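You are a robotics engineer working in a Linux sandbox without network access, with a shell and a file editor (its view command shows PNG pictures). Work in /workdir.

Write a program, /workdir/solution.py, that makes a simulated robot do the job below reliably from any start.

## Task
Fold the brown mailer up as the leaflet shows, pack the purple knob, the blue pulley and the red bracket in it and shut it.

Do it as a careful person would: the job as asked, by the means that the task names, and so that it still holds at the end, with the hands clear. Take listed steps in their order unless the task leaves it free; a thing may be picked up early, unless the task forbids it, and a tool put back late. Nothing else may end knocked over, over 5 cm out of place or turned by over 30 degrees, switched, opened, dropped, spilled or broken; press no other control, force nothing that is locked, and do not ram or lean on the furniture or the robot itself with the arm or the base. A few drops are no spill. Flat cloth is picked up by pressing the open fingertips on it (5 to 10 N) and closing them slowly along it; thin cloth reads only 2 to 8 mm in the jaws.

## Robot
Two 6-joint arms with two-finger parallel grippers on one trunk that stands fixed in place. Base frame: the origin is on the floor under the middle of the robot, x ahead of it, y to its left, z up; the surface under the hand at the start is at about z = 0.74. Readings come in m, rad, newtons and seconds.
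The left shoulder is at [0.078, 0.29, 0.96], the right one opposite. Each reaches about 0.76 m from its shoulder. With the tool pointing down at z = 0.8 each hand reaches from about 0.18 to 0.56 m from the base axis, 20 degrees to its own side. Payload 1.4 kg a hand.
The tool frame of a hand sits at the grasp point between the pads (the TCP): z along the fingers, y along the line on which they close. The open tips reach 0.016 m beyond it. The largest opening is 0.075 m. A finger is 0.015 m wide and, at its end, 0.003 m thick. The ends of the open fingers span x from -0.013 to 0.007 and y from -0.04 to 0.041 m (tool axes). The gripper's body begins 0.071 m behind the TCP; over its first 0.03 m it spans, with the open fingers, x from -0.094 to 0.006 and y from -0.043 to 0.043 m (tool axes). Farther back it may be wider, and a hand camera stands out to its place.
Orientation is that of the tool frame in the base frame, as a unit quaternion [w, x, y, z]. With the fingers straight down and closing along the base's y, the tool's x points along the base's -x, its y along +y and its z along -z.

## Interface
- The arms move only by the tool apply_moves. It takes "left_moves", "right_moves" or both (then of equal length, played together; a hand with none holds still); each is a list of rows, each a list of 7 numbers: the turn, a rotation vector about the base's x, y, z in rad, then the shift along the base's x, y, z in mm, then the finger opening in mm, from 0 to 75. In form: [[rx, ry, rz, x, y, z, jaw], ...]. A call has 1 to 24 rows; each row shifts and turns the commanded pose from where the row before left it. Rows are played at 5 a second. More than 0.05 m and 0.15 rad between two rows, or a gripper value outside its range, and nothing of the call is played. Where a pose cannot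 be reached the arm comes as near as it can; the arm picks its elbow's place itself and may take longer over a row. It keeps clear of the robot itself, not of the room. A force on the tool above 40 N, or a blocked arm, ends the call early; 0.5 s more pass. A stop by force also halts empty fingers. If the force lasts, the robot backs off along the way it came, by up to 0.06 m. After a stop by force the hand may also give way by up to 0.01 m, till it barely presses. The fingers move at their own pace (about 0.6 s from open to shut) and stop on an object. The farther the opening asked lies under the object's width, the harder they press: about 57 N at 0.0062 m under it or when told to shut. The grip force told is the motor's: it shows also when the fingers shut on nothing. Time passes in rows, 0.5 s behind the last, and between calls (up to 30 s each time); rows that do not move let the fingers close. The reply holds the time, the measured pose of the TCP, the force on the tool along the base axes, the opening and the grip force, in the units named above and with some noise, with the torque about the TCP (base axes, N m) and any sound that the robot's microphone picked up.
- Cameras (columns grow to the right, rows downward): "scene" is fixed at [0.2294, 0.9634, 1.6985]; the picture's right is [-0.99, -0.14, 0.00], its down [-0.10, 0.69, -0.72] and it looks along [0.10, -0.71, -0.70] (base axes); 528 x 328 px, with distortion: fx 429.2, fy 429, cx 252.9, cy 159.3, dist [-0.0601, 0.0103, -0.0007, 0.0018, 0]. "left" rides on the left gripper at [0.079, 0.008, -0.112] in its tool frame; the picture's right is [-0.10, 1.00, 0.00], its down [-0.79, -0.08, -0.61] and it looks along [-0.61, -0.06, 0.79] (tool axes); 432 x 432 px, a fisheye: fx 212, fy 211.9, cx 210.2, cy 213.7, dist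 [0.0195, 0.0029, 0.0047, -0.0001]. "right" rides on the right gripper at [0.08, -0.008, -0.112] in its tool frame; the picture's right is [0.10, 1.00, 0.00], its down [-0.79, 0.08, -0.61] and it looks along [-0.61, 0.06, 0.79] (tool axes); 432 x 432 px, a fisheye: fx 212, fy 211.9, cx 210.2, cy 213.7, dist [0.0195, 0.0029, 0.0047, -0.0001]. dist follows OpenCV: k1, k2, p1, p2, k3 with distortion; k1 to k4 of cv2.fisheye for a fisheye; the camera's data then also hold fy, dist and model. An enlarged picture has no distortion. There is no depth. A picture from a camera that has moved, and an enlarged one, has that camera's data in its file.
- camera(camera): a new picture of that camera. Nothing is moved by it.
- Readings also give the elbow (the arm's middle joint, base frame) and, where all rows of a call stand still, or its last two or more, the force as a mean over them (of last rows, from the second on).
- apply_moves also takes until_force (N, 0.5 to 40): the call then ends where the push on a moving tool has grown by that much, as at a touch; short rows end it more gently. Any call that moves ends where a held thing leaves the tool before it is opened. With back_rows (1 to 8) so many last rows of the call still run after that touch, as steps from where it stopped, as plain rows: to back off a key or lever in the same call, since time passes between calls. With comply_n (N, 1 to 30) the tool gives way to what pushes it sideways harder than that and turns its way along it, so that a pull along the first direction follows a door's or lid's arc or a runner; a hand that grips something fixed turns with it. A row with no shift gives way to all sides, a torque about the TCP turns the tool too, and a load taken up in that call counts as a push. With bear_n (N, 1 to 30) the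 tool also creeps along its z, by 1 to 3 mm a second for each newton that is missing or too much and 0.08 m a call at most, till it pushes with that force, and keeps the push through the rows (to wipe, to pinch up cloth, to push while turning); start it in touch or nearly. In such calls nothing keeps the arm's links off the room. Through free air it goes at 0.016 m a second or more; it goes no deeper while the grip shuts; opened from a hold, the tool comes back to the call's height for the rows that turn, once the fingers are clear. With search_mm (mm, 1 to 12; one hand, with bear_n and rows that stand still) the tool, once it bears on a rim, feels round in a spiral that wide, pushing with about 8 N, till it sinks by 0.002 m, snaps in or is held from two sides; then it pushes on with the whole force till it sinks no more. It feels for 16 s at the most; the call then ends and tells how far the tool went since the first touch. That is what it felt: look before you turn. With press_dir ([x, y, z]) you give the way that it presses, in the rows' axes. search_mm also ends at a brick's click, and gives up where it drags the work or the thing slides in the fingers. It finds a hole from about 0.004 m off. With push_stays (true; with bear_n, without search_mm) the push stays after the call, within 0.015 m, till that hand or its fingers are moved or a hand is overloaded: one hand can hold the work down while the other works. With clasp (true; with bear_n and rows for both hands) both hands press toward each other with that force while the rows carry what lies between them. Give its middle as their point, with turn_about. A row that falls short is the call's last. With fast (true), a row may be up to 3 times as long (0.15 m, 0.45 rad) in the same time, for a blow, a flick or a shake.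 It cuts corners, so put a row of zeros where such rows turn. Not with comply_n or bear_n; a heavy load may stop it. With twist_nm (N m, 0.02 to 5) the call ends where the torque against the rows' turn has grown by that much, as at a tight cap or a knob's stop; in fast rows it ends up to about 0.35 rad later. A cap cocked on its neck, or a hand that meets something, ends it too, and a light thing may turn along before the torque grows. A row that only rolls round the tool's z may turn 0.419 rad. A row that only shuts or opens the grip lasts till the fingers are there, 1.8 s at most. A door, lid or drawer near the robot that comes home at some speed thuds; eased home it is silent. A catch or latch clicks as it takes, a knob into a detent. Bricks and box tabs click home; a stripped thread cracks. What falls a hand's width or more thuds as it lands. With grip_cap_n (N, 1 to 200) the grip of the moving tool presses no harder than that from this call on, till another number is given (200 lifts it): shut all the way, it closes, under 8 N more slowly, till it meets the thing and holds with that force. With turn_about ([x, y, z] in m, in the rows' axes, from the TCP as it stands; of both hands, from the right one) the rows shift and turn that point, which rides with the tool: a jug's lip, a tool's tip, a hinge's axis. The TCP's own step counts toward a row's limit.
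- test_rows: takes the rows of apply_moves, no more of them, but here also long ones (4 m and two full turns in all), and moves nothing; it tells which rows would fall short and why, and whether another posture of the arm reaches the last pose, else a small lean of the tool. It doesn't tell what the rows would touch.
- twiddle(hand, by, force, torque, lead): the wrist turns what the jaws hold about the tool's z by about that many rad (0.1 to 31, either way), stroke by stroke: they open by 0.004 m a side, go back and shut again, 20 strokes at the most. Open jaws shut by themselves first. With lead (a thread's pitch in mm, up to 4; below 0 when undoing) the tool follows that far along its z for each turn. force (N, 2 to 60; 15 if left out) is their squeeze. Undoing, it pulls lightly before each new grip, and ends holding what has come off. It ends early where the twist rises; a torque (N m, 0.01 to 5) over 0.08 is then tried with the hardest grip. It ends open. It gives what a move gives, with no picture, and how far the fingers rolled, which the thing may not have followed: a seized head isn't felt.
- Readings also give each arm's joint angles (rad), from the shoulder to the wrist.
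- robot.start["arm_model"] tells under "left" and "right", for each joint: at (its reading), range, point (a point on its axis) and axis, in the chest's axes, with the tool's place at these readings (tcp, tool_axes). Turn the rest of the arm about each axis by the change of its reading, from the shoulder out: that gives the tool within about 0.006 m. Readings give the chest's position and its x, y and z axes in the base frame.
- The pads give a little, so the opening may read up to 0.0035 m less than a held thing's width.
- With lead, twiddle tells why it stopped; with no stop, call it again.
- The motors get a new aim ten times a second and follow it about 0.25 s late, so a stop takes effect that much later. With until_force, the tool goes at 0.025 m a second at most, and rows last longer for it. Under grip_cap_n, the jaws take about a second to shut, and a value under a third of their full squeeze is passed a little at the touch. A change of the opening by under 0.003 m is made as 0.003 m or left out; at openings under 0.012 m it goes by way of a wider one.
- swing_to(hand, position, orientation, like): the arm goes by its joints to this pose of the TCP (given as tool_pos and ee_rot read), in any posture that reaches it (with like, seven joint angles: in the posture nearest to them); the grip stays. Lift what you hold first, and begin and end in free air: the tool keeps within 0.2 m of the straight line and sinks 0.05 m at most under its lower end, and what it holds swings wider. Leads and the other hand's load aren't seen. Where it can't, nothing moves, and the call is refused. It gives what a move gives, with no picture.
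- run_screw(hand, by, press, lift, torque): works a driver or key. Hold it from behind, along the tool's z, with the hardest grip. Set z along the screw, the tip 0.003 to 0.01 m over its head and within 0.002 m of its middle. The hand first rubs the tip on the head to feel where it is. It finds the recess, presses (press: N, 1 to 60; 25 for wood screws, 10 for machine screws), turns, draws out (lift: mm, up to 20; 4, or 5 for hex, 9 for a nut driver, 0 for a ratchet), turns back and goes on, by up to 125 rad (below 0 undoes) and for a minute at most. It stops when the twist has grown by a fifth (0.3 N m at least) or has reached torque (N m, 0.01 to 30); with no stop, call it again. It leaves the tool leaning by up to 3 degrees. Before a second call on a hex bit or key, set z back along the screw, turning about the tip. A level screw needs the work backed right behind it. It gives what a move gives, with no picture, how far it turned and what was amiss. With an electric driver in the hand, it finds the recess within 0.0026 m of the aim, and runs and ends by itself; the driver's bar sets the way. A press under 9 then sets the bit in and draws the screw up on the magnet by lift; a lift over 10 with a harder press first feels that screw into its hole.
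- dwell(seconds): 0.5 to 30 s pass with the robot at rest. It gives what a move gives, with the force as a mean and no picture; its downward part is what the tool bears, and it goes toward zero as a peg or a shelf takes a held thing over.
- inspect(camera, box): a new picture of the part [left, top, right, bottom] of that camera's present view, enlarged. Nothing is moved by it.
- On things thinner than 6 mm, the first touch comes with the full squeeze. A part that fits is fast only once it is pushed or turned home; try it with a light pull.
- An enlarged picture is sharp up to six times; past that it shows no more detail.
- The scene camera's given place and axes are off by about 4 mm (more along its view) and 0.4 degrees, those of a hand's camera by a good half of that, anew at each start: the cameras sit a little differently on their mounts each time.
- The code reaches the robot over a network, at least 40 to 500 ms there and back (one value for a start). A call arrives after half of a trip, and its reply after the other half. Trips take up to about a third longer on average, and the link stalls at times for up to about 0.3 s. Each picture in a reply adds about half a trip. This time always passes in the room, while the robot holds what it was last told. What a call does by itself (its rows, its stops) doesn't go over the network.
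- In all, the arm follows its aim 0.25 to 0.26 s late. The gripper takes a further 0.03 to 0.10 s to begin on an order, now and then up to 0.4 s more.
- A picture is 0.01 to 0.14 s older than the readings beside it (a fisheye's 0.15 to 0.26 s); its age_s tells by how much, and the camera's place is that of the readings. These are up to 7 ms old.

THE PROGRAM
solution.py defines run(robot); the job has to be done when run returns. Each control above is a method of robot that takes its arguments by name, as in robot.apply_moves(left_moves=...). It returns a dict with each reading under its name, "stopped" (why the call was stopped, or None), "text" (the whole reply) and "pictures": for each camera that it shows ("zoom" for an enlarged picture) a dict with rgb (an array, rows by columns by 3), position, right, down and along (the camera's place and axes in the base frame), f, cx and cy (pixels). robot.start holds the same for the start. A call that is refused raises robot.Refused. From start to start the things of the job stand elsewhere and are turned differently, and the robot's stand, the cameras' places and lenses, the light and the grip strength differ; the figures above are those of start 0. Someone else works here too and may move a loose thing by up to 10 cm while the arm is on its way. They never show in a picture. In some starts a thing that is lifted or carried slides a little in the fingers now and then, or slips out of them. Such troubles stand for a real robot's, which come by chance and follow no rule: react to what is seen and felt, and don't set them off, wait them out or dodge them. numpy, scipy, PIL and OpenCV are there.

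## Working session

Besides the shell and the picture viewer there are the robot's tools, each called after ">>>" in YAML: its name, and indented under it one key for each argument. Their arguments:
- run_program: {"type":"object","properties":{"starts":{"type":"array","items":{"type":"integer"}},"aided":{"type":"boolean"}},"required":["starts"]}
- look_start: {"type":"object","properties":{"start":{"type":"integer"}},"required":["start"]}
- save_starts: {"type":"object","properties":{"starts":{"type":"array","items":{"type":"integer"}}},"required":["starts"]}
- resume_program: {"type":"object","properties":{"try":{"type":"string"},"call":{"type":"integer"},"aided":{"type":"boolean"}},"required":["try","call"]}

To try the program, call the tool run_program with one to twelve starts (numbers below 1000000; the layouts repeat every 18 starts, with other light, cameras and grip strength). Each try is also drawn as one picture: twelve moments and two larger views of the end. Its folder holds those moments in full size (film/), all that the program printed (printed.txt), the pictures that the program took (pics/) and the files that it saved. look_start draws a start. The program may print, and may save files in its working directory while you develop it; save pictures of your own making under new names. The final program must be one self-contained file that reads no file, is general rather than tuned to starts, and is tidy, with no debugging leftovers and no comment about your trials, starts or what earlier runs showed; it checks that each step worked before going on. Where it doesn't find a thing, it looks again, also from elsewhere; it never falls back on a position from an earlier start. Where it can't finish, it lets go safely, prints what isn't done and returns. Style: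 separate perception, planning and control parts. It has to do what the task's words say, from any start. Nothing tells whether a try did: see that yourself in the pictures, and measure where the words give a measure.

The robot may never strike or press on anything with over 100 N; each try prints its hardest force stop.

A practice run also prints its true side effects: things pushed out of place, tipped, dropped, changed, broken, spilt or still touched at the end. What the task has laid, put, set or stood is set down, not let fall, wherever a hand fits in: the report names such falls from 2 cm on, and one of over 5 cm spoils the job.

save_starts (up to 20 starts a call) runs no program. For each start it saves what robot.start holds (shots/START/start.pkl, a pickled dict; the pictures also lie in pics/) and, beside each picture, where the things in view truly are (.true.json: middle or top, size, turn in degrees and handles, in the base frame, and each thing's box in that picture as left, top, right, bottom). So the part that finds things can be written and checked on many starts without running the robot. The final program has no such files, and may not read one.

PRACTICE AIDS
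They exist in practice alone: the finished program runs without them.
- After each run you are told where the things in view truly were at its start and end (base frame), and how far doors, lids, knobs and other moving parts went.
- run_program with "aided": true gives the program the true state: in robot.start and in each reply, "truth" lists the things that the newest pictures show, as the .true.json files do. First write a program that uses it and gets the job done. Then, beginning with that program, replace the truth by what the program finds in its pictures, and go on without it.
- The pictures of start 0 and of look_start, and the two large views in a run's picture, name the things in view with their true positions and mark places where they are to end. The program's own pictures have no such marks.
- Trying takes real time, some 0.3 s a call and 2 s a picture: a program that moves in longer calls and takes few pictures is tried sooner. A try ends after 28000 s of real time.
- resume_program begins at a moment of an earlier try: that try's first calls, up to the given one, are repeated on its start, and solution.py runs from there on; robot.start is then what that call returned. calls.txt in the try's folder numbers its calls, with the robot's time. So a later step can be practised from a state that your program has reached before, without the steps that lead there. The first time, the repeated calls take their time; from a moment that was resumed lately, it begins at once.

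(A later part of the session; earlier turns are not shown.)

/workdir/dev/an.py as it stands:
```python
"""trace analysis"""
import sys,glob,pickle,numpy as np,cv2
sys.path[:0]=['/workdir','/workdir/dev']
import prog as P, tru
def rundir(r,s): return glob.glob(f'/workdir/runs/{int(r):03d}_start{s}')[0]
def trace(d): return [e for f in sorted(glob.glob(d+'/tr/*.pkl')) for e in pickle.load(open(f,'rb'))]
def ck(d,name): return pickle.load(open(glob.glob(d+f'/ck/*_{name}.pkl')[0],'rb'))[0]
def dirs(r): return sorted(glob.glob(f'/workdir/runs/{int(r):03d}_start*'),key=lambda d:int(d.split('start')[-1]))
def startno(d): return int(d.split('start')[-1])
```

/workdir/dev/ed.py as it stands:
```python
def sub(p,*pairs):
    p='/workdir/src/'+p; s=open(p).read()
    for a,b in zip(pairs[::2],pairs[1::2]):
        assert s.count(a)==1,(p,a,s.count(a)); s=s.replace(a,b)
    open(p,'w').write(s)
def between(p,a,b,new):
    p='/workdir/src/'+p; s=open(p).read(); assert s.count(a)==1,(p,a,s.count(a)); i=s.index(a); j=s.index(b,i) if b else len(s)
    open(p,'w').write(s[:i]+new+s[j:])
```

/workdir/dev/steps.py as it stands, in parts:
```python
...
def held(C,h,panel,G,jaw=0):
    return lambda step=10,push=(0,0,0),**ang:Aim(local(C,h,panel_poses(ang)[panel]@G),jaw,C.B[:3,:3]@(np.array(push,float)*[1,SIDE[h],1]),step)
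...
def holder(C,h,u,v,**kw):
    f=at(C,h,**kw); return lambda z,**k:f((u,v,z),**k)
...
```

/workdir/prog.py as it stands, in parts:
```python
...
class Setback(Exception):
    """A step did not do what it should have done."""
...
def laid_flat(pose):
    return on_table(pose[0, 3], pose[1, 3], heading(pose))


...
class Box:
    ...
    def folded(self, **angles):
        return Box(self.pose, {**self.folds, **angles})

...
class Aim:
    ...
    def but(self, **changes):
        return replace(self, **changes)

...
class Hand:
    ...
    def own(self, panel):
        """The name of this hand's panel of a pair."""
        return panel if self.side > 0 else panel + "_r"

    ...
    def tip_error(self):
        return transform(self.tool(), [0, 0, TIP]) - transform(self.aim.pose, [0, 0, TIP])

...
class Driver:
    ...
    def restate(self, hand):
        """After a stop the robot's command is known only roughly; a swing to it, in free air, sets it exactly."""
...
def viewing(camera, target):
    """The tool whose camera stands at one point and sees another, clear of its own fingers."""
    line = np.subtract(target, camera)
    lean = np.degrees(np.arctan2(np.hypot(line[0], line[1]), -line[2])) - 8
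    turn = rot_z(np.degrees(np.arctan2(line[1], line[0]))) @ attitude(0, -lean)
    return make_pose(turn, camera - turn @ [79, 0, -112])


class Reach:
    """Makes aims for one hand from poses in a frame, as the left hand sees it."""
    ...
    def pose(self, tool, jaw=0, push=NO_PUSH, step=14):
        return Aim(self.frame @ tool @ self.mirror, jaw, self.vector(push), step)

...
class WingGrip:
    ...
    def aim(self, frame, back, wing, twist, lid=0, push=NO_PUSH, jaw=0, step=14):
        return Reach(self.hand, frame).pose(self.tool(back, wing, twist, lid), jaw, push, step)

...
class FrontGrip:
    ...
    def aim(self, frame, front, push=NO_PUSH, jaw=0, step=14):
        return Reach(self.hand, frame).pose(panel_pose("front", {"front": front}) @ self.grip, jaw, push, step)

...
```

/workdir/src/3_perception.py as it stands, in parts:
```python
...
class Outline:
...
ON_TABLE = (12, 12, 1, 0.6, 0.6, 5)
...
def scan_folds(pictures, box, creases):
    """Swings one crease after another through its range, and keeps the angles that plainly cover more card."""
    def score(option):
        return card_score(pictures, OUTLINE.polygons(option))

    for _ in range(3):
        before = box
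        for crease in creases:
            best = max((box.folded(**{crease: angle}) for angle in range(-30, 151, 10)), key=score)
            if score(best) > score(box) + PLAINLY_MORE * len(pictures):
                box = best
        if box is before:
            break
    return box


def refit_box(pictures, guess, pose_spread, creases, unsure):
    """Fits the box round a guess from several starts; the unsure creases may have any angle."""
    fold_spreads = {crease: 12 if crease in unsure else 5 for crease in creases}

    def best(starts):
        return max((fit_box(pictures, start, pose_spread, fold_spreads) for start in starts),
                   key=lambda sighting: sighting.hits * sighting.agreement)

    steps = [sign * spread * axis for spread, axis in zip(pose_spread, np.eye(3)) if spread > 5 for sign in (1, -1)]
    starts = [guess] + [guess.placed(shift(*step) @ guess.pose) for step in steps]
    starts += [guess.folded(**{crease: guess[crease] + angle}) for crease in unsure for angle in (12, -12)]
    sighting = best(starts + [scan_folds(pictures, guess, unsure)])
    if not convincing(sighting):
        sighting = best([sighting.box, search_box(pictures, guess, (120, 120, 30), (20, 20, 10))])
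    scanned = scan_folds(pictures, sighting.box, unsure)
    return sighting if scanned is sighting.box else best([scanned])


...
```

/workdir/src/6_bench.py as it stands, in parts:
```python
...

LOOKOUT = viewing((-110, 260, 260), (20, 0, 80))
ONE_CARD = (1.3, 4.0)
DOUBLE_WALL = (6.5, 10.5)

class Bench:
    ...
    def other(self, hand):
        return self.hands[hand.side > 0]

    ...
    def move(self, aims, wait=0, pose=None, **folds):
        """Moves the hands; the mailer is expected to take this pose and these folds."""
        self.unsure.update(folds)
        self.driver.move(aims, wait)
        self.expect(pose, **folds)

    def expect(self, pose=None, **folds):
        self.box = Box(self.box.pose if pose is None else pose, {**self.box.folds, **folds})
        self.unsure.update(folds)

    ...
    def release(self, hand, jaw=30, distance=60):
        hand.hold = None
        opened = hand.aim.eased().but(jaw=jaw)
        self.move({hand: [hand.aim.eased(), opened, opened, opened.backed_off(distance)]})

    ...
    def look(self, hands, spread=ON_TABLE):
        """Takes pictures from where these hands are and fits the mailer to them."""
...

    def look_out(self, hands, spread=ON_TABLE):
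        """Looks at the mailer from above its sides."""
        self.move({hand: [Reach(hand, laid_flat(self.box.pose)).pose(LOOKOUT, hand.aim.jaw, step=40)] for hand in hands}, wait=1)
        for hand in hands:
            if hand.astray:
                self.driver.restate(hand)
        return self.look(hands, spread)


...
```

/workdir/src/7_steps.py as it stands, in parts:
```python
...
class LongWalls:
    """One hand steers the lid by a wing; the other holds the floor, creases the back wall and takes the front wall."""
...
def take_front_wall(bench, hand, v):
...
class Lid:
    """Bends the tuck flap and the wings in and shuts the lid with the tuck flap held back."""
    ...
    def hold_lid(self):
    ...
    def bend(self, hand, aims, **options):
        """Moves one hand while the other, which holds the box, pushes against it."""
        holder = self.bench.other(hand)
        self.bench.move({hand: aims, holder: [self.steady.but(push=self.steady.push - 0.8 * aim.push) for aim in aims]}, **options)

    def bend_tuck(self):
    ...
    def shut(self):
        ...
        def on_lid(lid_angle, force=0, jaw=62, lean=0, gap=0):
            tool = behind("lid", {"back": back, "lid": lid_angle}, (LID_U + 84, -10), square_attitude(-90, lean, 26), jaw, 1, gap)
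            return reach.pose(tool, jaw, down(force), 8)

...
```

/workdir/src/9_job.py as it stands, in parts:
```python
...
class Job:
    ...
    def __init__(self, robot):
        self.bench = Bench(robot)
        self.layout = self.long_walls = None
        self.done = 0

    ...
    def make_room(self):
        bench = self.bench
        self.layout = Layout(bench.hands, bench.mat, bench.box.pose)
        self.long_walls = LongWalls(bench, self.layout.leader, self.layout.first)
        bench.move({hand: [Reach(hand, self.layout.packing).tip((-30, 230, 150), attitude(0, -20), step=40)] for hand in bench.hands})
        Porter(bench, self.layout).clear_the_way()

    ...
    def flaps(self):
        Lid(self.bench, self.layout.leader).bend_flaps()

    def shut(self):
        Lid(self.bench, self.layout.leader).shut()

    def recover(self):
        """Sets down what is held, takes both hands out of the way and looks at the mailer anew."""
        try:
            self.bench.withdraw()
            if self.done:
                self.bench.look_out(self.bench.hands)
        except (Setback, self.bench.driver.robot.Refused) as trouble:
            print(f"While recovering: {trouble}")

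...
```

```bash
cd /workdir && sed -n 330,560p src/7_steps.py; cat dev/har.py; cat dev/pt.py
```

```text
                       astride.but(jaw=15), reach.tip((-5, WALL_V, 24), turn)]}, wait=3)
    bench.confirm_hold(hand, "side wall", DOUBLE_WALL)


def slide_by_wall(bench, hand, place):
    """Slides the box by its finished wall on this hand's side, and keeps it pressed down there."""
    helper = bench.other(hand)
    if not hand.hold:
        bench.look_out([hand])
        take_side_wall(bench, hand)
    if helper.hold:
        bench.release(helper, 36, 60)
    start, grip = bench.box.pose, inverse(bench.box.pose) @ hand.aim.pose
    lookout = Reach(helper, start).pose(LOOKOUT, helper.aim.jaw, step=40)
    bench.move({helper: [lookout]})
    way = [shift(z=3) @ start, shift(z=3) @ place, place]
    bench.move({hand: [Aim(pose @ grip, step=16) for pose in way] + [Aim(place @ grip, push=down(10))],
                helper: [Reach(helper, place).pose(LOOKOUT, helper.aim.jaw, step=16)]}, pose=place)
    bench.look([helper])


class Porter:
    """Moves the parts: out of the way before the folding, and into the box after it."""

    GRIP_HEIGHT = 2

    def __init__(self, bench, layout):
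        self.bench, self.layout = bench, layout

    def others(self, part):
        return [pose for name, pose in self.bench.parts.items() if name != part.name]

    def sight(self, part, hand, within):
        """Looks for a part round the place where it should be."""
        pose, overlap = find_part([self.bench.driver.picture(hand)], part, self.bench.parts[part.name][:3, 3], within)
        return pose if overlap > 0.5 else None

    def pick(self, part, box=None):
        """Takes the part from the table and returns the grasp."""
        bench = self.bench
        for _ in range(4):
            believed = bench.parts[part.name]
            hand, room = self.layout.hand_for(believed), Room(bench.mat, self.others(part), box)
            grasp = room.best_grasp(hand, believed[:3, 3], grip_yaws(part, believed))[0]
            halfway, hover = grasp.way_from(hand.aim, believed[:3, 3], Room.HOVER, Room.OPENING, 40)
            bench.move({hand: [halfway, hover, grasp.aim(believed[:3, 3], 70, Room.OPENING)]}, wait=2)
            seen = self.sight(part, hand, 160)
            if seen is None:
                bench.move({hand: [hover]})
                bench.parts[part.name] = Survey(bench).search_part(part)
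                continue
            bench.parts[part.name] = seen
            yaw = min(grip_yaws(part, seen), key=lambda option: abs(option - grasp.yaw))
            if np.linalg.norm((seen - believed)[:3, 3]) < 15 and abs(yaw - grasp.yaw) < 20:
                return self.grip(part, replace(grasp, yaw=yaw))
            bench.move({hand: [hover]})
        raise Setback(f"the {part.name} does not stay in one place")

    def grip(self, part, grasp):
        bench, hand, place = self.bench, grasp.hand, self.bench.parts[part.name][:3, 3]
        astride = grasp.aim(place, self.GRIP_HEIGHT, Room.OPENING, step=8)
        bench.move({hand: [grasp.aim(place, 35, Room.OPENING), astride, astride, astride.but(jaw=0)]}, wait=3)
        bench.confirm_hold(hand, part.name, part.widths)
        return grasp

    def set_down(self, grasp, place, floor=0):
        """Lowers the held part until it stands, opens the jaws a little and leaves."""
        bench, hand = self.bench, grasp.hand
        height = floor + self.GRIP_HEIGHT
        bench.move({hand: [grasp.aim(place, height + 22, step=14), grasp.aim(place, height, step=6),
                           grasp.aim(place, height, push=down(4))]}, wait=1)
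        opened = grasp.aim(place, height, hand.width + 9)
        hand.hold = None
        bench.move({hand: [opened.but(jaw=0), opened, opened, grasp.aim(place, 40, opened.jaw, step=12),
                           grasp.aim(place, Room.HOVER, opened.jaw)]}, wait=2)

    def clear_the_way(self):
        bench = self.bench
        for part in PARTS * 2:
            if self.layout.in_the_way(part, bench.parts[part.name]):
                self.put_aside(part)

    def put_aside(self, part):
        bench = self.bench
        grasp = self.pick(part)
        origin = bench.parts[part.name]
        spot, setting = self.layout.waiting_place(grasp, origin[:3, 3], self.others(part))
        height = Room(bench.mat).carrying_height(origin[:3, 3], spot)
        lifted = grasp.aim(origin[:3, 3], height, step=14)
        bench.move({grasp.hand: [lifted] + setting.way_from(lifted, spot, height, step=20)})
        self.set_down(setting, spot)
        bench.parts[part.name] = on_table(*spot, heading(origin) + setting.yaw - grasp.yaw)
        seen = self.sight(part, grasp.hand, 160)
        bench.parts[part.name] = Survey(bench).search_part(part) if seen is None else seen

    def is_inside(self, part):
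        u, v, _ = transform(inverse(self.bench.box.pose), self.bench.parts[part.name][:3, 3])
        return abs(u) < BACK_U and abs(v) < WING_V

    def pack(self, part):
        bench = self.bench
        bench.move({hand: [beside_box(hand, bench.box.pose, Room.OPENING)] for hand in bench.hands})
        grasp = self.pick(part, bench.box.pose)
        hand, origin = grasp.hand, bench.parts[part.name][:3, 3]
        placing = Grasp(hand, heading(bench.box.pose), Room.PACKING_LEAN)
        slot, before_slot = (transform(bench.box.pose, (*part.slot, 0) + np.array(offset)) for offset in ((0, 0, 0), (-8, 0, 0)))
        bench.move({hand: [grasp.aim(origin, Room.HOVER, step=14), beside_box(hand, bench.box.pose),
                           placing.aim(before_slot, 80, step=20)]})
        self.set_down(placing, slot, CARD)
        bench.parts[part.name] = on_table(*slot[:2])
        seen = self.sight(part, hand, 80)
        bench.move({hand: [beside_box(hand, bench.box.pose, hand.aim.jaw)]})
        bench.parts[part.name] = Survey(bench).search_part(part) if seen is None else seen
        if not self.is_inside(part):
            raise Setback(f"the {part.name} did not land in the box")


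class Lid:
    """Bends the tuck flap and the wings in and shuts the lid with the tuck flap held back."""

    def __init__(self, bench, hand):
        self.bench, self.hand, self.helper = bench, hand, bench.other(hand)

    def stance(self):
        return {crease: self.bench.box[crease] for crease in ("back", "lid")}

    def hold_lid(self):
        bench, hand, reach = self.bench, self.hand, self.bench.reach(self.hand)
        turn = square_attitude(86, 0, 48)
        tool = make_pose(turn, transform(panel_pose("lid", self.stance()), [LID_U + 85, 66, CARD / 2]) - turn @ PAD_MIDDLE)
        astride = reach.pose(tool, 50, step=20)
        off = astride.backed_off(75)
        bench.move({hand: [reach.beside(off, (-70, 40, 0)), reach.beside(off, (0, 25, 0)), astride]})
        bench.move({hand: [astride.but(jaw=12), astride.but(jaw=0), astride.but(jaw=0), reach.pose(tool, push=down(7))]}, wait=2)
        bench.confirm_hold(hand, "lid", ONE_CARD)

    def bend(self, hand, aims, **options):
        """Moves one hand while the other, which holds the box, pushes against it."""
        holder = self.bench.other(hand)
        self.bench.move({hand: aims, holder: [self.steady.but(push=self.steady.push - 0.8 * aim.push) for aim in aims]}, **options)

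    def bend_tuck(self):
        bench, hand, reach = self.bench, self.helper, self.bench.reach(self.helper)
        self.steady = self.hand.aim

        def push(angle, force=0, jaw=50, gap=0):
            folds = {**self.stance(), "tuck": angle}
            turn = square_attitude(np.interp(angle, [0, 90], [80, 74]), np.interp(angle, [0, 20, 50], [10, 8, 0]),
                                   np.interp(angle, [0, 40, 90, 130], [40, 34, 20, 18]))
            tool = behind("tuck", folds, (TUCK_U + 44, 18), turn, jaw, 1, gap)
            return reach.pose(tool, jaw, force * panel_pose("tuck", folds)[:3, 2], 12)

        first, last = push(0, gap=14), push(70)
        bench.move({hand: [reach.beside(first, (-90, 110, 30)), reach.beside(first, (0, 110, 30)), first.but(step=25)]})
        self.bend(hand, [push(0), push(8, 4.5), push(18, 6), push(30, 6), push(44, 6), push(58, 6), push(72, 6), push(86, 5.5),
                         push(100, 5), push(114, 4.5, 44), push(126, 4, 38)], wait=2, tuck=126)
        bench.driver.dwell(6)
        self.bend(hand, [push(110, 2, 44), push(90, 1), last, reach.beside(last, (0, 90, 20))], tuck=76)

    def bend_wing(self, hand):
        bench, reach = self.bench, self.bench.reach(hand)
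        self.steady = bench.other(hand).aim

        def push(angle, force=0, jaw=60, gap=0):
            folds = {**self.stance(), "wing": angle}
            turn = square_attitude(84, np.interp(angle, [90, 150], [-2, -9]), np.interp(angle, [90, 150], [54, 56]))
            tool = behind("wing", folds, (LID_U + 54, WING_V + 42), turn, jaw, 1, gap)
            return reach.pose(tool, jaw, force * panel_pose("wing", folds)[:3, 2], 12)

        first, last = push(0, gap=14), push(90)
        bench.move({hand: [reach.beside(first, (-10, 50, 40)), reach.beside(first, (0, 40, 20)), first.but(step=25)]})
        self.bend(hand, [push(0), push(8, 2.8), push(18, 4), push(30, 4), push(44, 4), push(58, 4), push(72, 4), push(86, 3.6),
                         push(103, 3.2), push(120, 3, 50), push(138, 2, 36), push(150, 1, 26), push(160, 0, 18)],
                  wait=2, **hand.own_folds(wing=160))
        bench.driver.dwell(6)
        self.bend(hand, [push(140, 1, 34), push(115, 1, 50), last, reach.beside(last, (0, 40, 15))], **hand.own_folds(wing=94))

    def bend_flaps(self):
        bench, hand, helper = self.bench, self.hand, self.helper
        bench.look_out(bench.hands)
        self.hold_lid()
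        bench.look([helper])
        self.bend_tuck()
        bench.look_out([helper])
        self.bend_wing(helper)
        bench.look_out([helper])
        take_front_wall(bench, helper, 30)
        bench.release(hand, 50, 75)
        bench.look_out([hand])
        self.bend_wing(hand)
        bench.look_out([hand])
        bench.release(helper, 36, 50)

    def shut(self):
        bench, hand = self.bench, self.helper
        bench.look_out(bench.hands)
        reach, back, lid, tuck = bench.reach(hand), bench.box["back"], bench.box["lid"], bench.box["tuck"]

        def cage(lid_angle, tuck_angle, lean, depth, force=0, jaw=None):
            tool, jaw = cage_pose(back, lid_angle, tuck_angle, lean, depth, jaw)
            return reach.pose(tool, jaw, down(force), 10)

        def on_lid(lid_angle, force=0, jaw=62, lean=0, gap=0):
            tool = behind("lid", {"back": back, "lid": lid_angle}, (LID_U + 84, -10), square_attitude(-90, lean, 26), jaw, 1, gap)
            return reach.pose(tool, jaw, down(force), 8)

        first = cage(lid, tuck, 0, 24, jaw=32)
        bench.move({self.hand: [bench.reach(self.hand).pose(viewing((-110, 380, 220), (20, 0, 80)), step=40)],
                    hand: [reach.beside(first, (-110, 60, 20)), reach.beside(first, (-60, 10, 35)), reach.beside(first, (0, 0, 25))]})
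        bench.move({hand: [first, cage(lid + 2, 105, 0, 25, 7, 30), cage(lid + 5, 132, 0, 30, 7)]}, tuck=140)
        bench.move({hand: [cage(angle, 132, lean, 30, force) for angle, lean, force
                           in ((14, 0, 7), (24, -2, 6), (36, -8, 5), (48, -16, 4), (60, -24, 3), (70, -30, 3), (76, -33, 3))]},
                   wait=2, lid=72)
        bench.move({hand: [on_lid(76, 3, 50, -18), on_lid(77, 4)]}, tuck=100)
        bench.move({hand: [on_lid(83, 5), on_lid(90, 6), on_lid(91, 14)]}, lid=91, tuck=92)
        bench.driver.dwell(10)
        bench.move({hand: [on_lid(91), on_lid(91, gap=50)]})
        bench.look_out(bench.hands)


"""dev harness: runs prog.py's Job with a trace and checkpoints"""
import sys,os,pickle,time,traceback,numpy as np
sys.path[:0]=['/workdir','/workdir/dev']
import prog as P
TRACE=[]; S=dict(calls=0,t=0,chunk=0,truth=None,reply=None)
class Spy:
    def __init__(s,robot): s._r=robot; s.start=robot.start; s.Refused=robot.Refused
    def __getattr__(s,name):
        f=getattr(s._r,name)
        def call(**kw):
            S['calls']+=1; n=S['calls']
            if n<=S.get('upto',0):
                name0,kw0,r=pickle.load(open(f"{S['from']}/rec/{n:04d}.pkl",'rb'))
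                assert name0==name,(n,name0,name)
                for k in kw:
                    if k.endswith('_moves') and name=='apply_moves' and (np.shape(kw[k])!=np.shape(kw0.get(k)) or np.abs(np.subtract(kw[k],kw0[k])).max()>0.3): print('replay differs at',n,where())
                kw=kw0
                if isinstance(r,str): record(n,name,kw,r); raise s.Refused(r)
            else:
                try: r=f(**kw)
                except s.Refused as e: record(n,name,kw,str(e)); note(name,'REFUSED',e); raise
            record(n,name,kw,r)
            if 't' in r: S['t']=r['t']; S['reply']=r
            if 'truth' in r: S['truth']=r['truth']
            if name=='camera': TRACE.append(dict(kind='raw',call=S['calls'],camera=kw['camera'],data=r['pictures'][kw['camera']],truth=r.get('truth')))
            if name!='camera' and (r.get('stopped') or r.get('heard') or 'fall short' in r['text']):
                note(name,'stop',r.get('stopped'),'heard',r.get('heard'),r['text'][:400] if name=='test_rows' else '')
            return r
        return call
def record(n,name,kw,r):
    os.makedirs('rec',exist_ok=True)
    pickle.dump((name,kw,r if name=='camera' or isinstance(r,str) else {k:v for k,v in r.items() if k!='pictures'}),open(f'rec/{n:04d}.pkl','wb'))
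def where():
    f=sys._getframe(2)
    while f.f_code.co_name in('move','bend','release','look_out','look','_look','_move'): f=f.f_back
    return f'{f.f_code.co_name}:{f.f_lineno}'
def note(*a): TRACE.append(dict(kind='note',call=S['calls'],t=S['t'],text=' '.join(map(str,a))))
def snap(kind,tag,b,**kw):
    r=S['reply'] or {}
    TRACE.append(dict(kind=kind,tag=tag,call=S['calls'],t=S['t'],cpu=time.process_time(),box=(b.box.pose,dict(b.box.folds)),parts=dict(b.parts),truth=S['truth'],
        hands={h.name:dict(tool=h.tool(),aim=h.aim.pose,jaw=h.aim.jaw,push=h.aim.push,width=h.width,hold=h.hold and h.hold.thing,joints=h.joints,camera=h.arm.camera(h.joints),force=r.get(h.name+'_wrist_force')) for h in b.hands},**kw))
_move0,_look0=P.Bench.move,P.Bench.look
def _move(b,aims,*a,**k):
    tag=where()
    try: _move0(b,aims,*a,**k)
    finally: snap('move',tag,b,moved=[h.name for h in aims])
def _look(b,hands,*a,**k):
    tag=where(); guess=(b.box.pose,dict(b.box.folds))
    try: return _look0(b,hands,*a,**k)
    finally: snap('look',tag,b,guess=guess,eyes=[h.name for h in hands],fit=S.pop('fit',None))
_refit0=P.refit_box
def _refit(*a,**k):
    s=_refit0(*a,**k); S['fit']=(s.hits,s.agreement,a[2],{k:12 if k in a[4] else 5 for k in a[3]}); return s
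P.Bench.move,P.Bench.look,P.refit_box=_move,_look,_refit
def flush():
    if TRACE: os.makedirs('tr',exist_ok=True); pickle.dump(TRACE,open(f"tr/{S['calls']:04d}.pkl",'wb')); TRACE.clear()
def checkpoint(job,name):
    d=job.bench.driver; r=d.robot; d.robot=None; os.makedirs('ck',exist_ok=True)
    pickle.dump((job,S['calls']),open(f"ck/{S['calls']:04d}_{name}.pkl",'wb')); d.robot=r; flush()
def go(robot,ck=None,until=None,fix=None,attempts=None,at=None):
    """at=(RUN,START,CALL): replay from the last checkpoint before CALL with recorded replies, then go on live"""
    spy=Spy(robot)
    import glob,shutil
    if at:
        d=glob.glob(f'/workdir/runs/{at[0]:03d}_*start{at[1]}')[0]; S['from']=d; S['upto']=at[2]
        c=max(x for x in glob.glob(d+'/ck/*.pkl') if int(os.path.basename(x)[:4])<=at[2]); ck=c[len('/workdir/runs/'):]
        os.makedirs('ck',exist_ok=True); shutil.copy(c,'ck/')
    if ck:
        job,S['calls']=pickle.load(open(glob.glob(f'/workdir/runs/{ck}*')[0],'rb')); job.bench.driver.robot=spy
        if fix: fix(job)
    else: job=P.Job(spy)
    if attempts: P.Job.ATTEMPTS=attempts
    attempt0,recover0=P.Job.attempt,P.Job.recover
    class Halt(Exception): pass
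    def attempt(self,name,step):
        ok=attempt0(self,name,step); note('STEP',name,ok); snap('step',name,self.bench)
        if ok:
            self.done+=1; checkpoint(self,step.__name__); self.done-=1
        if step.__name__==until: raise Halt
        return ok
    def recover(self):
        note('SETBACK',repr(sys.exc_info()[1])); flush(); return recover0(self)
    P.Job.attempt,P.Job.recover=attempt,recover
    try: job.run()
    except Halt: pass
    except Exception: note('CRASH',traceback.format_exc()); print(traceback.format_exc()[-500:])
    finally: flush(); print('t',S['t'],'calls',S['calls'],'cpu',round(time.process_time()))
"""print a trace: pt.py RUN START [from_call] [to_call] [creases,comma]"""
import sys,numpy as np
sys.path.insert(0,'/workdir/dev')
import an,tru; P=an.P
SHORT={'front':'F','back':'B','lid':'L','tuck':'T','wing':'w','wing_r':'wR','outer':'o','outer_r':'oR','top':'t','top_r':'tR','inner':'i','inner_r':'iR','front_ear':'fe','front_ear_r':'feR','back_ear':'be','back_ear_r':'beR'}
def truths(d,tr=None):
    """yield (entry, merged truth, true box)"""
    merged={}
    for e in (tr or an.trace(d)):
        tb=None
        if e.get('truth'):
            fresh={t['name']:t for t in e['truth']}; merged={**merged,**fresh}
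            if e['kind']!='raw' and 'brown mailer' in merged:
                try: tb=tru.true_box(P,merged,fresh)
                except Exception as x: tb=None
        yield e,merged,tb
def show(d,a=0,b=9999,only=None):
    last={}
    for e,m,tb in truths(d):
        if not a<=e['call']<=b: continue
        if e['kind']=='note': print('   #',e['call'],e['text'][:230]); continue
        if e['kind']=='raw': continue
        bel=P.Box(*e['box']); s=f"{e['call']} {e['t']:.0f}s {'LOOK ' if e['kind']=='look' else ''}{e['tag']}"
        if tb is not None:
            s+=f" T({tb.pose[0,3]:.0f},{tb.pose[1,3]:.0f},{P.heading(tb.pose):.0f}) d[{tru.fmt(tru.diff(P,tb,bel))}]"
            for k in SHORT:
                v=tb[k]
                if (only and SHORT[k] in only) or abs(v-last.get(k,0))>2.5 or (e['kind']=='look' and abs(v-bel[k])>5):
                    s+=f" {SHORT[k]}{v:.0f}"+(f"/{bel[k]:.0f}" if abs(v-bel[k])>3 else ''); last[k]=v
        if e['kind']=='look' and e['fit']: s+=f" fit {e['fit'][0]} {e['fit'][1]:.2f}"
        if e['kind']=='move':
            for n,h in e['hands'].items():
                if n in e['moved'] or h['hold']:
                    er=P.transform(h['tool'],[0,0,16])-P.transform(h['aim'],[0,0,16]); rot=np.degrees(np.linalg.norm(P.turn_between(h['tool'],h['aim'])))
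                    s+=f" |{n[0].upper()} e{tru.fmt(bel.pose[:3,:3].T@er)} r{rot:.0f} w{h['width']:.1f}"
        print(s)
if __name__=='__main__':
    A=sys.argv; show(an.rundir(A[1],A[2]),int(A[3]) if len(A)>3 else 0,int(A[4]) if len(A)>4 else 9999,A[5].split(',') if len(A)>5 else None)
```

```bash
cd /workdir && cat dev/ed.py && cat dev/dryall.py && cat > /tmp/e1.py <<'EOF'
import sys; sys.path.insert(0,'/workdir/dev')
from ed import *
sub('3_perception.py',
'''best = max((box.folded(**{crease: angle}) for angle in range(-30, 151, 10)), key=score)''',
'''best = max((box.folded(**{crease: angle}) for angle in range(-40 if "ear" in crease else 0, 151, 10)), key=score)''',
'''    """Fits the box round a guess from several starts; the unsure creases may have any angle."""
    fold_spreads = {crease: 12 if crease in unsure else 5 for crease in creases}
''','''    """Fits the box round a guess from several starts; on the table, the unsure creases may have any angle."""
    fold_spreads = {crease: 12 if crease in unsure else 5 for crease in creases}
    free = unsure if pose_spread == ON_TABLE else []
''',
'''sighting = best(starts + [scan_folds(pictures, guess, unsure)])''','''sighting = best(starts + [scan_folds(pictures, guess, free)])''',
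'''scanned = scan_folds(pictures, sighting.box, unsure)''','''scanned = scan_folds(pictures, sighting.box, free)''')
sub('6_bench.py',
'''LOOKOUT = viewing((-110, 260, 260), (20, 0, 80))
''','''LOOKOUT = viewing((-110, 260, 260), (20, 0, 80))
ALONG_SIDE = viewing((-120, 112, 300), (30, 75, 90))
''',
'''    def look_out(self, hands, spread=ON_TABLE):
        """Looks at the mailer from above its sides."""
        self.move({hand: [Reach(hand, laid_flat(self.box.pose)).pose(LOOKOUT, hand.aim.jaw, step=40)] for hand in hands}, wait=1)
        for hand in hands:
            if hand.astray:
                self.driver.restate(hand)
        return self.look(hands, spread)
''','''    def look_out(self, hands, view=LOOKOUT):
        """Looks at the mailer from above its sides."""
        self.move({hand: [Reach(hand, laid_flat(self.box.pose)).pose(view, hand.aim.jaw, step=40)] for hand in hands}, wait=1)
        for hand in hands:
            if hand.astray or np.linalg.norm(hand.tip_error()) > 8:
                self.driver.restate(hand)
        return self.look(hands)
''')
sub('9_job.py','''            if self.done:
                self.bench.look_out(self.bench.hands)
''','''            if self.done:
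                self.bench.expect(**self.bench.box.folds)
                self.bench.look_out(self.bench.hands)
''',
'''        self.layout = self.long_walls = None
''','''        self.layout = self.long_walls = self.lid = None
''',
'''        self.long_walls = LongWalls(bench, self.layout.leader, self.layout.first)
''','''        self.long_walls = LongWalls(bench, self.layout.leader, self.layout.first)
        self.lid = Lid(bench, self.layout.leader)
''',
'''        Lid(self.bench, self.layout.leader).bend_flaps()''','''        self.lid.bend_flaps()''',
'''        Lid(self.bench, self.layout.leader).shut()''','''        self.lid.shut()''')
between('7_steps.py','    def bend_flaps(self):','    def shut(self):','''    def bend_in(self, hand, flap, bend, view, enough):
        """Bends a flap until a look shows that it stays in."""
        bench = self.bench
        for _ in range(3):
            bend(hand)
            bench.look_out([hand])
            if view is not LOOKOUT:
                bench.expect(**{flap: bench.box[flap]})
                bench.look_out([hand], view)
                bench.move({hand: [bench.reach(hand).pose(LOOKOUT, hand.aim.jaw, step=40)]})
            if bench.box[flap] > enough:
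                self.bent.add(flap)
                return
        raise Setback(f"a flap of the lid does not stay bent on the {hand.name} side")

    def bend_flaps(self):
        """The lid can be held only beside a wing that is still flat; for the last wing the front wall is held."""
        bench, hand, helper = self.bench, self.hand, self.helper
        bench.look_out(bench.hands)
        if helper.own("wing") not in self.bent:
            self.hold_lid()
            bench.look([helper])
            if "tuck" not in self.bent:
                self.bend_in(helper, "tuck", self.bend_tuck, LOOKOUT, 55)
            self.bend_in(helper, helper.own("wing"), self.bend_wing, ALONG_SIDE, 78)
        take_front_wall(bench, helper, 30)
        if hand.hold:
            bench.release(hand, 50, 75)
        bench.look_out([hand])
        self.bend_in(hand, hand.own("wing"), self.bend_wing, ALONG_SIDE, 78)
        bench.release(helper, 36, 50)

''')
sub('7_steps.py','''        self.bench, self.hand, self.helper = bench, hand, bench.other(hand)

    def stance(self):''','''        self.bench, self.hand, self.helper = bench, hand, bench.other(hand)
        self.bent = set()

    def stance(self):''',
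'''    def bend_tuck(self):
        bench, hand, reach = self.bench, self.helper, self.bench.reach(self.helper)
        self.steady = self.hand.aim
''','''    def bend_tuck(self, hand):
        bench, reach = self.bench, self.bench.reach(hand)
''',
'''        bench, reach = self.bench, self.bench.reach(hand)
        self.steady = bench.other(hand).aim
''','''        bench, reach = self.bench, self.bench.reach(hand)
''',
'''        holder = self.bench.other(hand)
        self.bench.move({hand: aims, holder: [self.steady.but(push=self.steady.push - 0.8 * aim.push) for aim in aims]}, **options)
''','''        holder = self.bench.other(hand)
        self.bench.move({hand: aims, holder: [holder.aim.but(push=holder.aim.push + 0.8 * (hand.aim.push - aim.push)) for aim in aims]},
                        **options)
''',
'''        bench.move({hand: [on_lid(91), on_lid(91, gap=50)]})
        bench.look_out(bench.hands)
''','''        bench.move({hand: [on_lid(91), on_lid(91, gap=50)]})
        bench.look_out(bench.hands)
        if bench.box["lid"] < 82:
            raise Setback("the lid does not stay shut")
''')
EOF
python3 /tmp/e1.py && python3 dev/build.py && grep -n "look_out(.*," src/*.py
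```

```text
def sub(p,*pairs):
    p='/workdir/src/'+p; s=open(p).read()
    for a,b in zip(pairs[::2],pairs[1::2]):
        assert s.count(a)==1,(p,a,s.count(a)); s=s.replace(a,b)
    open(p,'w').write(s)
def between(p,a,b,new):
    p='/workdir/src/'+p; s=open(p).read(); assert s.count(a)==1,(p,a,s.count(a)); i=s.index(a); j=s.index(b,i) if b else len(s)
    open(p,'w').write(s[:i]+new+s[j:])
import sys; sys.path.insert(0,'/workdir/dev')
from dry2 import *
import dry2
from multiprocessing import Pool
def one(s):
    j=dryjob(s); b=j.bench; err=''
    for name,step in j.steps()[1:int(os.environ.get('N',99))]:
        try: step()
        except P.Setback as e: err=f'{name}: {e}'; break
    return s,err,{(tag,k):v for (tag,g),(v,k) in b.worst.items()},b.driver.rows/5
if __name__=='__main__':
    S=list(map(int,sys.argv[1:])) or [0,1,2,3,6,9,10,12,14,16,17]; W={}
    for s,err,w,t in Pool(2).map(one,S):
        if err: print(s,err)
        for (tag,k),v in w.items():
            if v<float(os.environ.get('T',0)): W.setdefault((tag,k[2:] if k[1]=='.' else k),[]).append(f'{s}{k[0] if k[1]=="." else ""}:{v:.0f}')
    for (tag,k),v in sorted(W.items(),key=lambda t:int(t[0][0].split(':')[1])): print(tag,k,*v[:6],len(v) if len(v)>6 else '')
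    print('t',t)
src/6_bench.py:84:    def look_out(self, hands, view=LOOKOUT):
src/7_steps.py:515:                bench.look_out([hand], view)
```

```bash
cd /workdir && cat dev/dry2.py && time T=8 python3 dev/dryall.py
```

```text
"""kinematic dry run of prog.py's steps with clearances"""
import sys,os,pickle,importlib,numpy as np,cv2
sys.path[:0]=['/workdir','/workdir/dev']
import prog as P, fast, tru
from geo import app,inv
ROOM={0:(0,0),1:(0,-100),2:(50,-150),3:(100,-50),4:(0,-50),5:(50,-150),6:(50,0),7:(0,-100),8:(0,-50),9:(50,0),10:(0,50),11:(0,-100),12:(0,-50),13:(100,-50),14:(50,0),16:(0,0),17:(50,-100)}
def room(s): return P.shift(*ROOM[s]) if s in ROOM else P.make_pose(P.rot_z(45),(0,0,0))@P.shift(50,-50)
SAMP={k:fast._samples(v.outline) for k,v in P.PANELS.items()}
LAB=np.concatenate([[k]*len(v) for k,v in SAMP.items()])
def cloud(box): return np.concatenate([app(box.panel(k),v) for k,v in SAMP.items()])
def allowed(tag,h):
    f=tag.split(':')[0]; a=['floor']; own=lambda *k:[h.own(x) for x in k]
    if h.hold: a+={'wing':own('wing'),'front wall':['front'],'side wall':own('inner','outer','top'),'lid':['lid']+own('wing')}.get(h.hold.thing,[])
    if f in('pry_wing','pinch_raised_wing'): a+=own('wing')+['lid']
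    if f in('fork_front','fold_front','take_front_wall'): a+=['front']+own('wing')
    if f in('get_under_flap','roll','lock','take_side_wall','fold_first','slide_by_wall'): a+=own('inner','outer','top')
    if f in('hold_lid','bend_wing','nudge_back','bend_flaps'): a+=own('wing')+['lid']
    if f in('bend_tuck','shut'): a+=['lid','tuck']
    return a
class Robot:
    def __init__(s,start): s.start=pickle.load(open(f'/workdir/shots/{start}/start.pkl','rb'))
class DryDriver(P.Driver):
    def move(s,aims,wait=0):
        s.paths=paths=s._paths(aims,wait); s.orders={}
        for h,path in paths.items():
            s.orders[h]=o=h.orders(path); h.aim,h.order=path[-1],o[-1]; h.joints=h.order.joints; h.width=max(h.aim.jaw,40 if h.hold and h.hold.thing in s.partnames else 8.4)
        s.rows+=len(path)+5; s.clicks+=1
    rows=0; partnames=[p.name for p in P.PARTS]
    def dwell(s,t): s.rows+=5*t
class DryBench(P.Bench):
    def __init__(s,start,quiet=False,stride=2):
        super().__init__(Robot(start)); s.driver=DryDriver(s.driver.robot); s.hands=s.driver.hands; s.start=start; s.quiet=quiet; s.stride=stride
        t=tru.start_truth(start); s.box=P.Box(tru.flat_box(P,t['brown mailer'])); s.pics=0; s.low=[]; s.worst={}; s.tag=''; s.frames=[]; s.lines=[]
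        for p in P.PARTS: q=t[p.name]; s.parts[p.name]=P.on_table(1000*q['centre'][0],1000*q['centre'][1],q['yaw']+135)
    def look(s,hands,spread=P.ON_TABLE): s.pics+=len(hands); return []
    def confirm_hold(s,hand,thing,widths): hand.hold=P.Hold(thing,0,None); hand.width=40 if thing in s.parts else hand.width
    def move(s,aims,wait=0,pose=None,**folds):
        f=sys._getframe(1)
        while f.f_code.co_name in('move','bend','release','look_out'): f=f.f_back
        tag=f'{f.f_code.co_name}:{f.f_lineno}'; before=s.box; super().move(aims,wait,pose,**folds); after=s.box
        if s.stride is None: return
        paths,orders=s.driver.paths,s.driver.orders; n=len(next(iter(paths.values()))); m={}; R=inv(room(s.start))
        for i in sorted(set(range(0,n-wait,s.stride))|{n-1}):
            w=min(1,(i+1)/(n-wait)); box=P.Box(P.blend(before.pose,after.pose,w),{k:before[k]+w*(after[k]-before[k]) for k in after.folds})
            Q=cloud(box); HS=[]; rep={}
            for h in s.hands:
                q,jaw=(orders[h][i].joints,paths[h][i].jaw) if h in paths else (h.order.joints,h.aim.jaw); T=h.arm.tool(q); jaw=max(jaw,40) if h.hold and h.hold.thing in s.parts else jaw; H=fast.Hand(h.name,T,jaw); H.pts=pts=H.points(); HS.append(H); c=h.name[0]
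                if h not in paths and pose is None and not folds: continue
                rep[c+'.joint']=H.margin()
                if h in paths: rep[c+'.lean']=6-np.degrees(np.linalg.norm(P.turn_between(T,paths[h][i].pose)))-(0 if rep[c+'.joint']<4 else -9)
                for k,d in H.parts(Q).items():
                    if k in('f+','f-'): d=np.where(np.isin(LAB,allowed(tag,h)),99,d)
                    j=d.argmin(); rep[f'{c}.{k}/{LAB[j]}']=d[j]-1.4+(10 if k in('f+','f-') else 0)
                Z=app(inv(T),pts)[:,2]; rep[c+'.tbl']=pts[Z<-25,2].min()-740
                rep[c+'.plat']=np.hypot(np.maximum(pts[:,0]-160,0),np.maximum(pts[:,2]-850,0)).min()-25
                r=app(R,pts); rep[c+'.driver']=fast.sd_cyl(r,(490,440,740),(490,440,875),18).min(); rep[c+'.gear']=fast.sd_box(r,(335,450),(-480,-278),(740,823)).min()
                for nm,M in s.parts.items():
                    if not(h.hold and h.hold.thing==nm) and tag.split(':')[0] not in('grip','set_down','put_aside'): rep[c+'.'+nm[0]+'part']=np.maximum(np.linalg.norm(pts[:,:2]-M[:2,3],axis=1)-26,pts[:,2]-760).min()
                s.low.append((tag,h.name,box.pose,pts[pts[:,2]<740+140]))
            for k,d in HS[0].parts(HS[1].pts).items(): rep['hh.'+k]=d.min()-4
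            s.low.append((tag,'card',box.pose,Q[Q[:,2]<740+30]))
            r=app(R,Q); rep['card.gear']=fast.sd_box(r,(335,450),(-480,-278),(740,823)).min(); rep['card.plat']=np.hypot(np.maximum(Q[:,0]-160,0),np.maximum(787-Q[:,2],0)).min()
            for k,v in rep.items():
                if v<m.get(k,(1e9,))[0]: m[k]=(v,i)
            if tag in os.environ.get('V','').split(',') and i==n-1: s.render(tag,box,HS)
        best={}
        for k,(v,i) in sorted(m.items(),key=lambda t:t[1][0]):
            g=k[:2]+k.split('/')[-1] if '/' in k else k[:2] if k[:2]=='hh' else k
            if v<(12 if k[:2]=='hh' else 3.5 if 'joint' in k else 3 if 'lean' in k else 7) and g not in best:
                best[g]=f'{k}:{v:.0f}@{i}'; kk=(tag,g)
                if v<s.worst.get(kk,(1e9,))[0]: s.worst[kk]=(v,k)
        if best:
            s.lines.append(f'{tag} n{n} '+' '.join(best.values()))
            if not s.quiet: print(s.lines[-1])
    def render(s,tag,box,HS,views=((180,5),(270,5),(180,89)),size=400):
        ims=[]; I=inv(P.laid_flat(box.pose))
        for az,el in views:
            V=np.array([[0,1,0],[0,0,-1],[-1,0,0]])@P.rot_y(el)@P.rot_z(-az); im=np.full((size,size,3),255,np.uint8); sc=size/640
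            pr=lambda X:(app(I,X)-[0,0,130 if el<45 else 0])@V.T*sc+[size/2,size/2,0]
            Qs=[pr(L) for L in P.OUTLINE.polygons(box)]
            for Q in Qs: cv2.fillPoly(im,[np.int32(Q[:,:2])],(170,205,230))
            for Q in Qs: cv2.polylines(im,[np.int32(Q[:,:2])],True,(30,60,110),1)
            for H in HS:
                for p in pr(H.pts): cv2.circle(im,(int(p[0]),int(p[1])),0,(0,0,200) if H.h=='left' else (200,0,0),1)
            cv2.putText(im,tag,(4,16),0,0.5,(0,0,0),1); ims.append(im)
        s.frames.append(np.hstack(ims)); cv2.imwrite('/workdir/view/a.png',np.vstack(s.frames))
def ready(b):
    x,y=b.box.pose[:2,3]; c=P.on_table(max(330,x+30),np.clip(y,-60,100)); st=b.stride; b.stride=None
    b.move({h:[P.Reach(h,c).pose(P.make_pose(P.TOOL_DOWN,(0,170,210)),75,step=40)] for h in b.hands}); b.stride=st

def dryjob(s,quiet=True,stride=3):
    """the job on a surveyed bench"""
    real=pickle.load(open('/workdir/dev/benches.pkl','rb'))[s]; b=DryBench(s,quiet,stride); b.mat=real.mat; ready(b)
    j=P.Job.__new__(P.Job); j.bench=b; j.done=1
    P.Porter.sight=lambda self,part,hand,within:self.bench.parts[part.name]
    grip0=P.Porter.grip
    return j
crease_back:1582 lean 3r:3 6r:3 12l:3 14r:3 
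crease_back:1582 plat 10r:4 17l:6 
fold_front:1600 joint 10l:3 17r:3 
fold_front:1616 joint 0l:3 1r:3 2r:3 3r:3 9l:3 16l:3 
fold_front:1616 lean 2r:1 
fold_ear:1670 rail+/front_ear_r 0r:7 9r:7 12r:7 16r:7 17r:7 
fold_ear:1670 rail-/front_ear 1l:7 2l:7 3l:7 6l:7 10l:7 14l:7 
get_under_flap:1692 f-/front_ear 0l:5 9l:5 12l:5 16l:5 17l:5 
get_under_flap:1692 f+/front_ear_r 1r:5 2r:5 3r:5 6r:5 10r:5 14r:5 
get_under_flap:1692 gear 9r:1 10r:1 12r:6 
get_under_flap:1693 gear 9r:5 10r:5 
get_under_flap:1694 f+/front_ear 0l:6 9l:6 12l:6 16l:6 17l:6 
get_under_flap:1694 f-/front_ear_r 1r:6 2r:6 3r:6 6r:6 10r:6 14r:6 
fold_first:1773 gear 10r:-2 
fold_first:1776 gear 10r:2 
slide_by_wall:1823 f+/front_ear 0l:4 9l:4 12l:4 16l:4 
slide_by_wall:1823 f+/front_ear_r 1r:5 2r:6 
slide_by_wall:1823 f-/front_ear_r 3r:5 6r:4 10r:4 14r:4 
slide_by_wall:1823 f-/front_ear 17l:4 
grip:1868 gear 2r:4 9r:6 
grip:1868 plat 16r:-4 
set_down:1876 gear 2r:4 
set_down:1880 gear 2r:4 
put_aside:1896 plat 16r:2 
bend_tuck:1961 joint 6l:3 10l:3 12r:3 14l:3 17r:3 
bend_tuck:1961 lean 10l:3 17r:3 
shut:2030 joint 1r:3 2r:3 
shut:2032 joint 1r:3 2r:3 
shut:2033 joint 1r:3 2r:3 
shut:2036 joint 1r:3 2r:3 
shut:2037 joint 1r:3 2r:3 
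pack:2098 f-/inner 0l:5 9l:5 12l:5 16l:5 17l:5 
pack:2098 f+/outer 0l:5 9l:5 12l:5 16l:5 17l:5 
pack:2098 f-/outer_r 1r:5 2r:5 3r:5 6r:5 10r:5 14r:5 
pack:2098 f+/inner_r 1r:5 2r:5 3r:5 6r:5 10r:5 14r:5 
t 582.2
real	0m53.271s
user	1m39.436s
sys	0m0.159s
```

```bash
cd /workdir && cat solution.py
```

```text
import sys; sys.path.insert(0,'/workdir/dev')
import har
def run(robot): har.go(robot,attempts=2)
```

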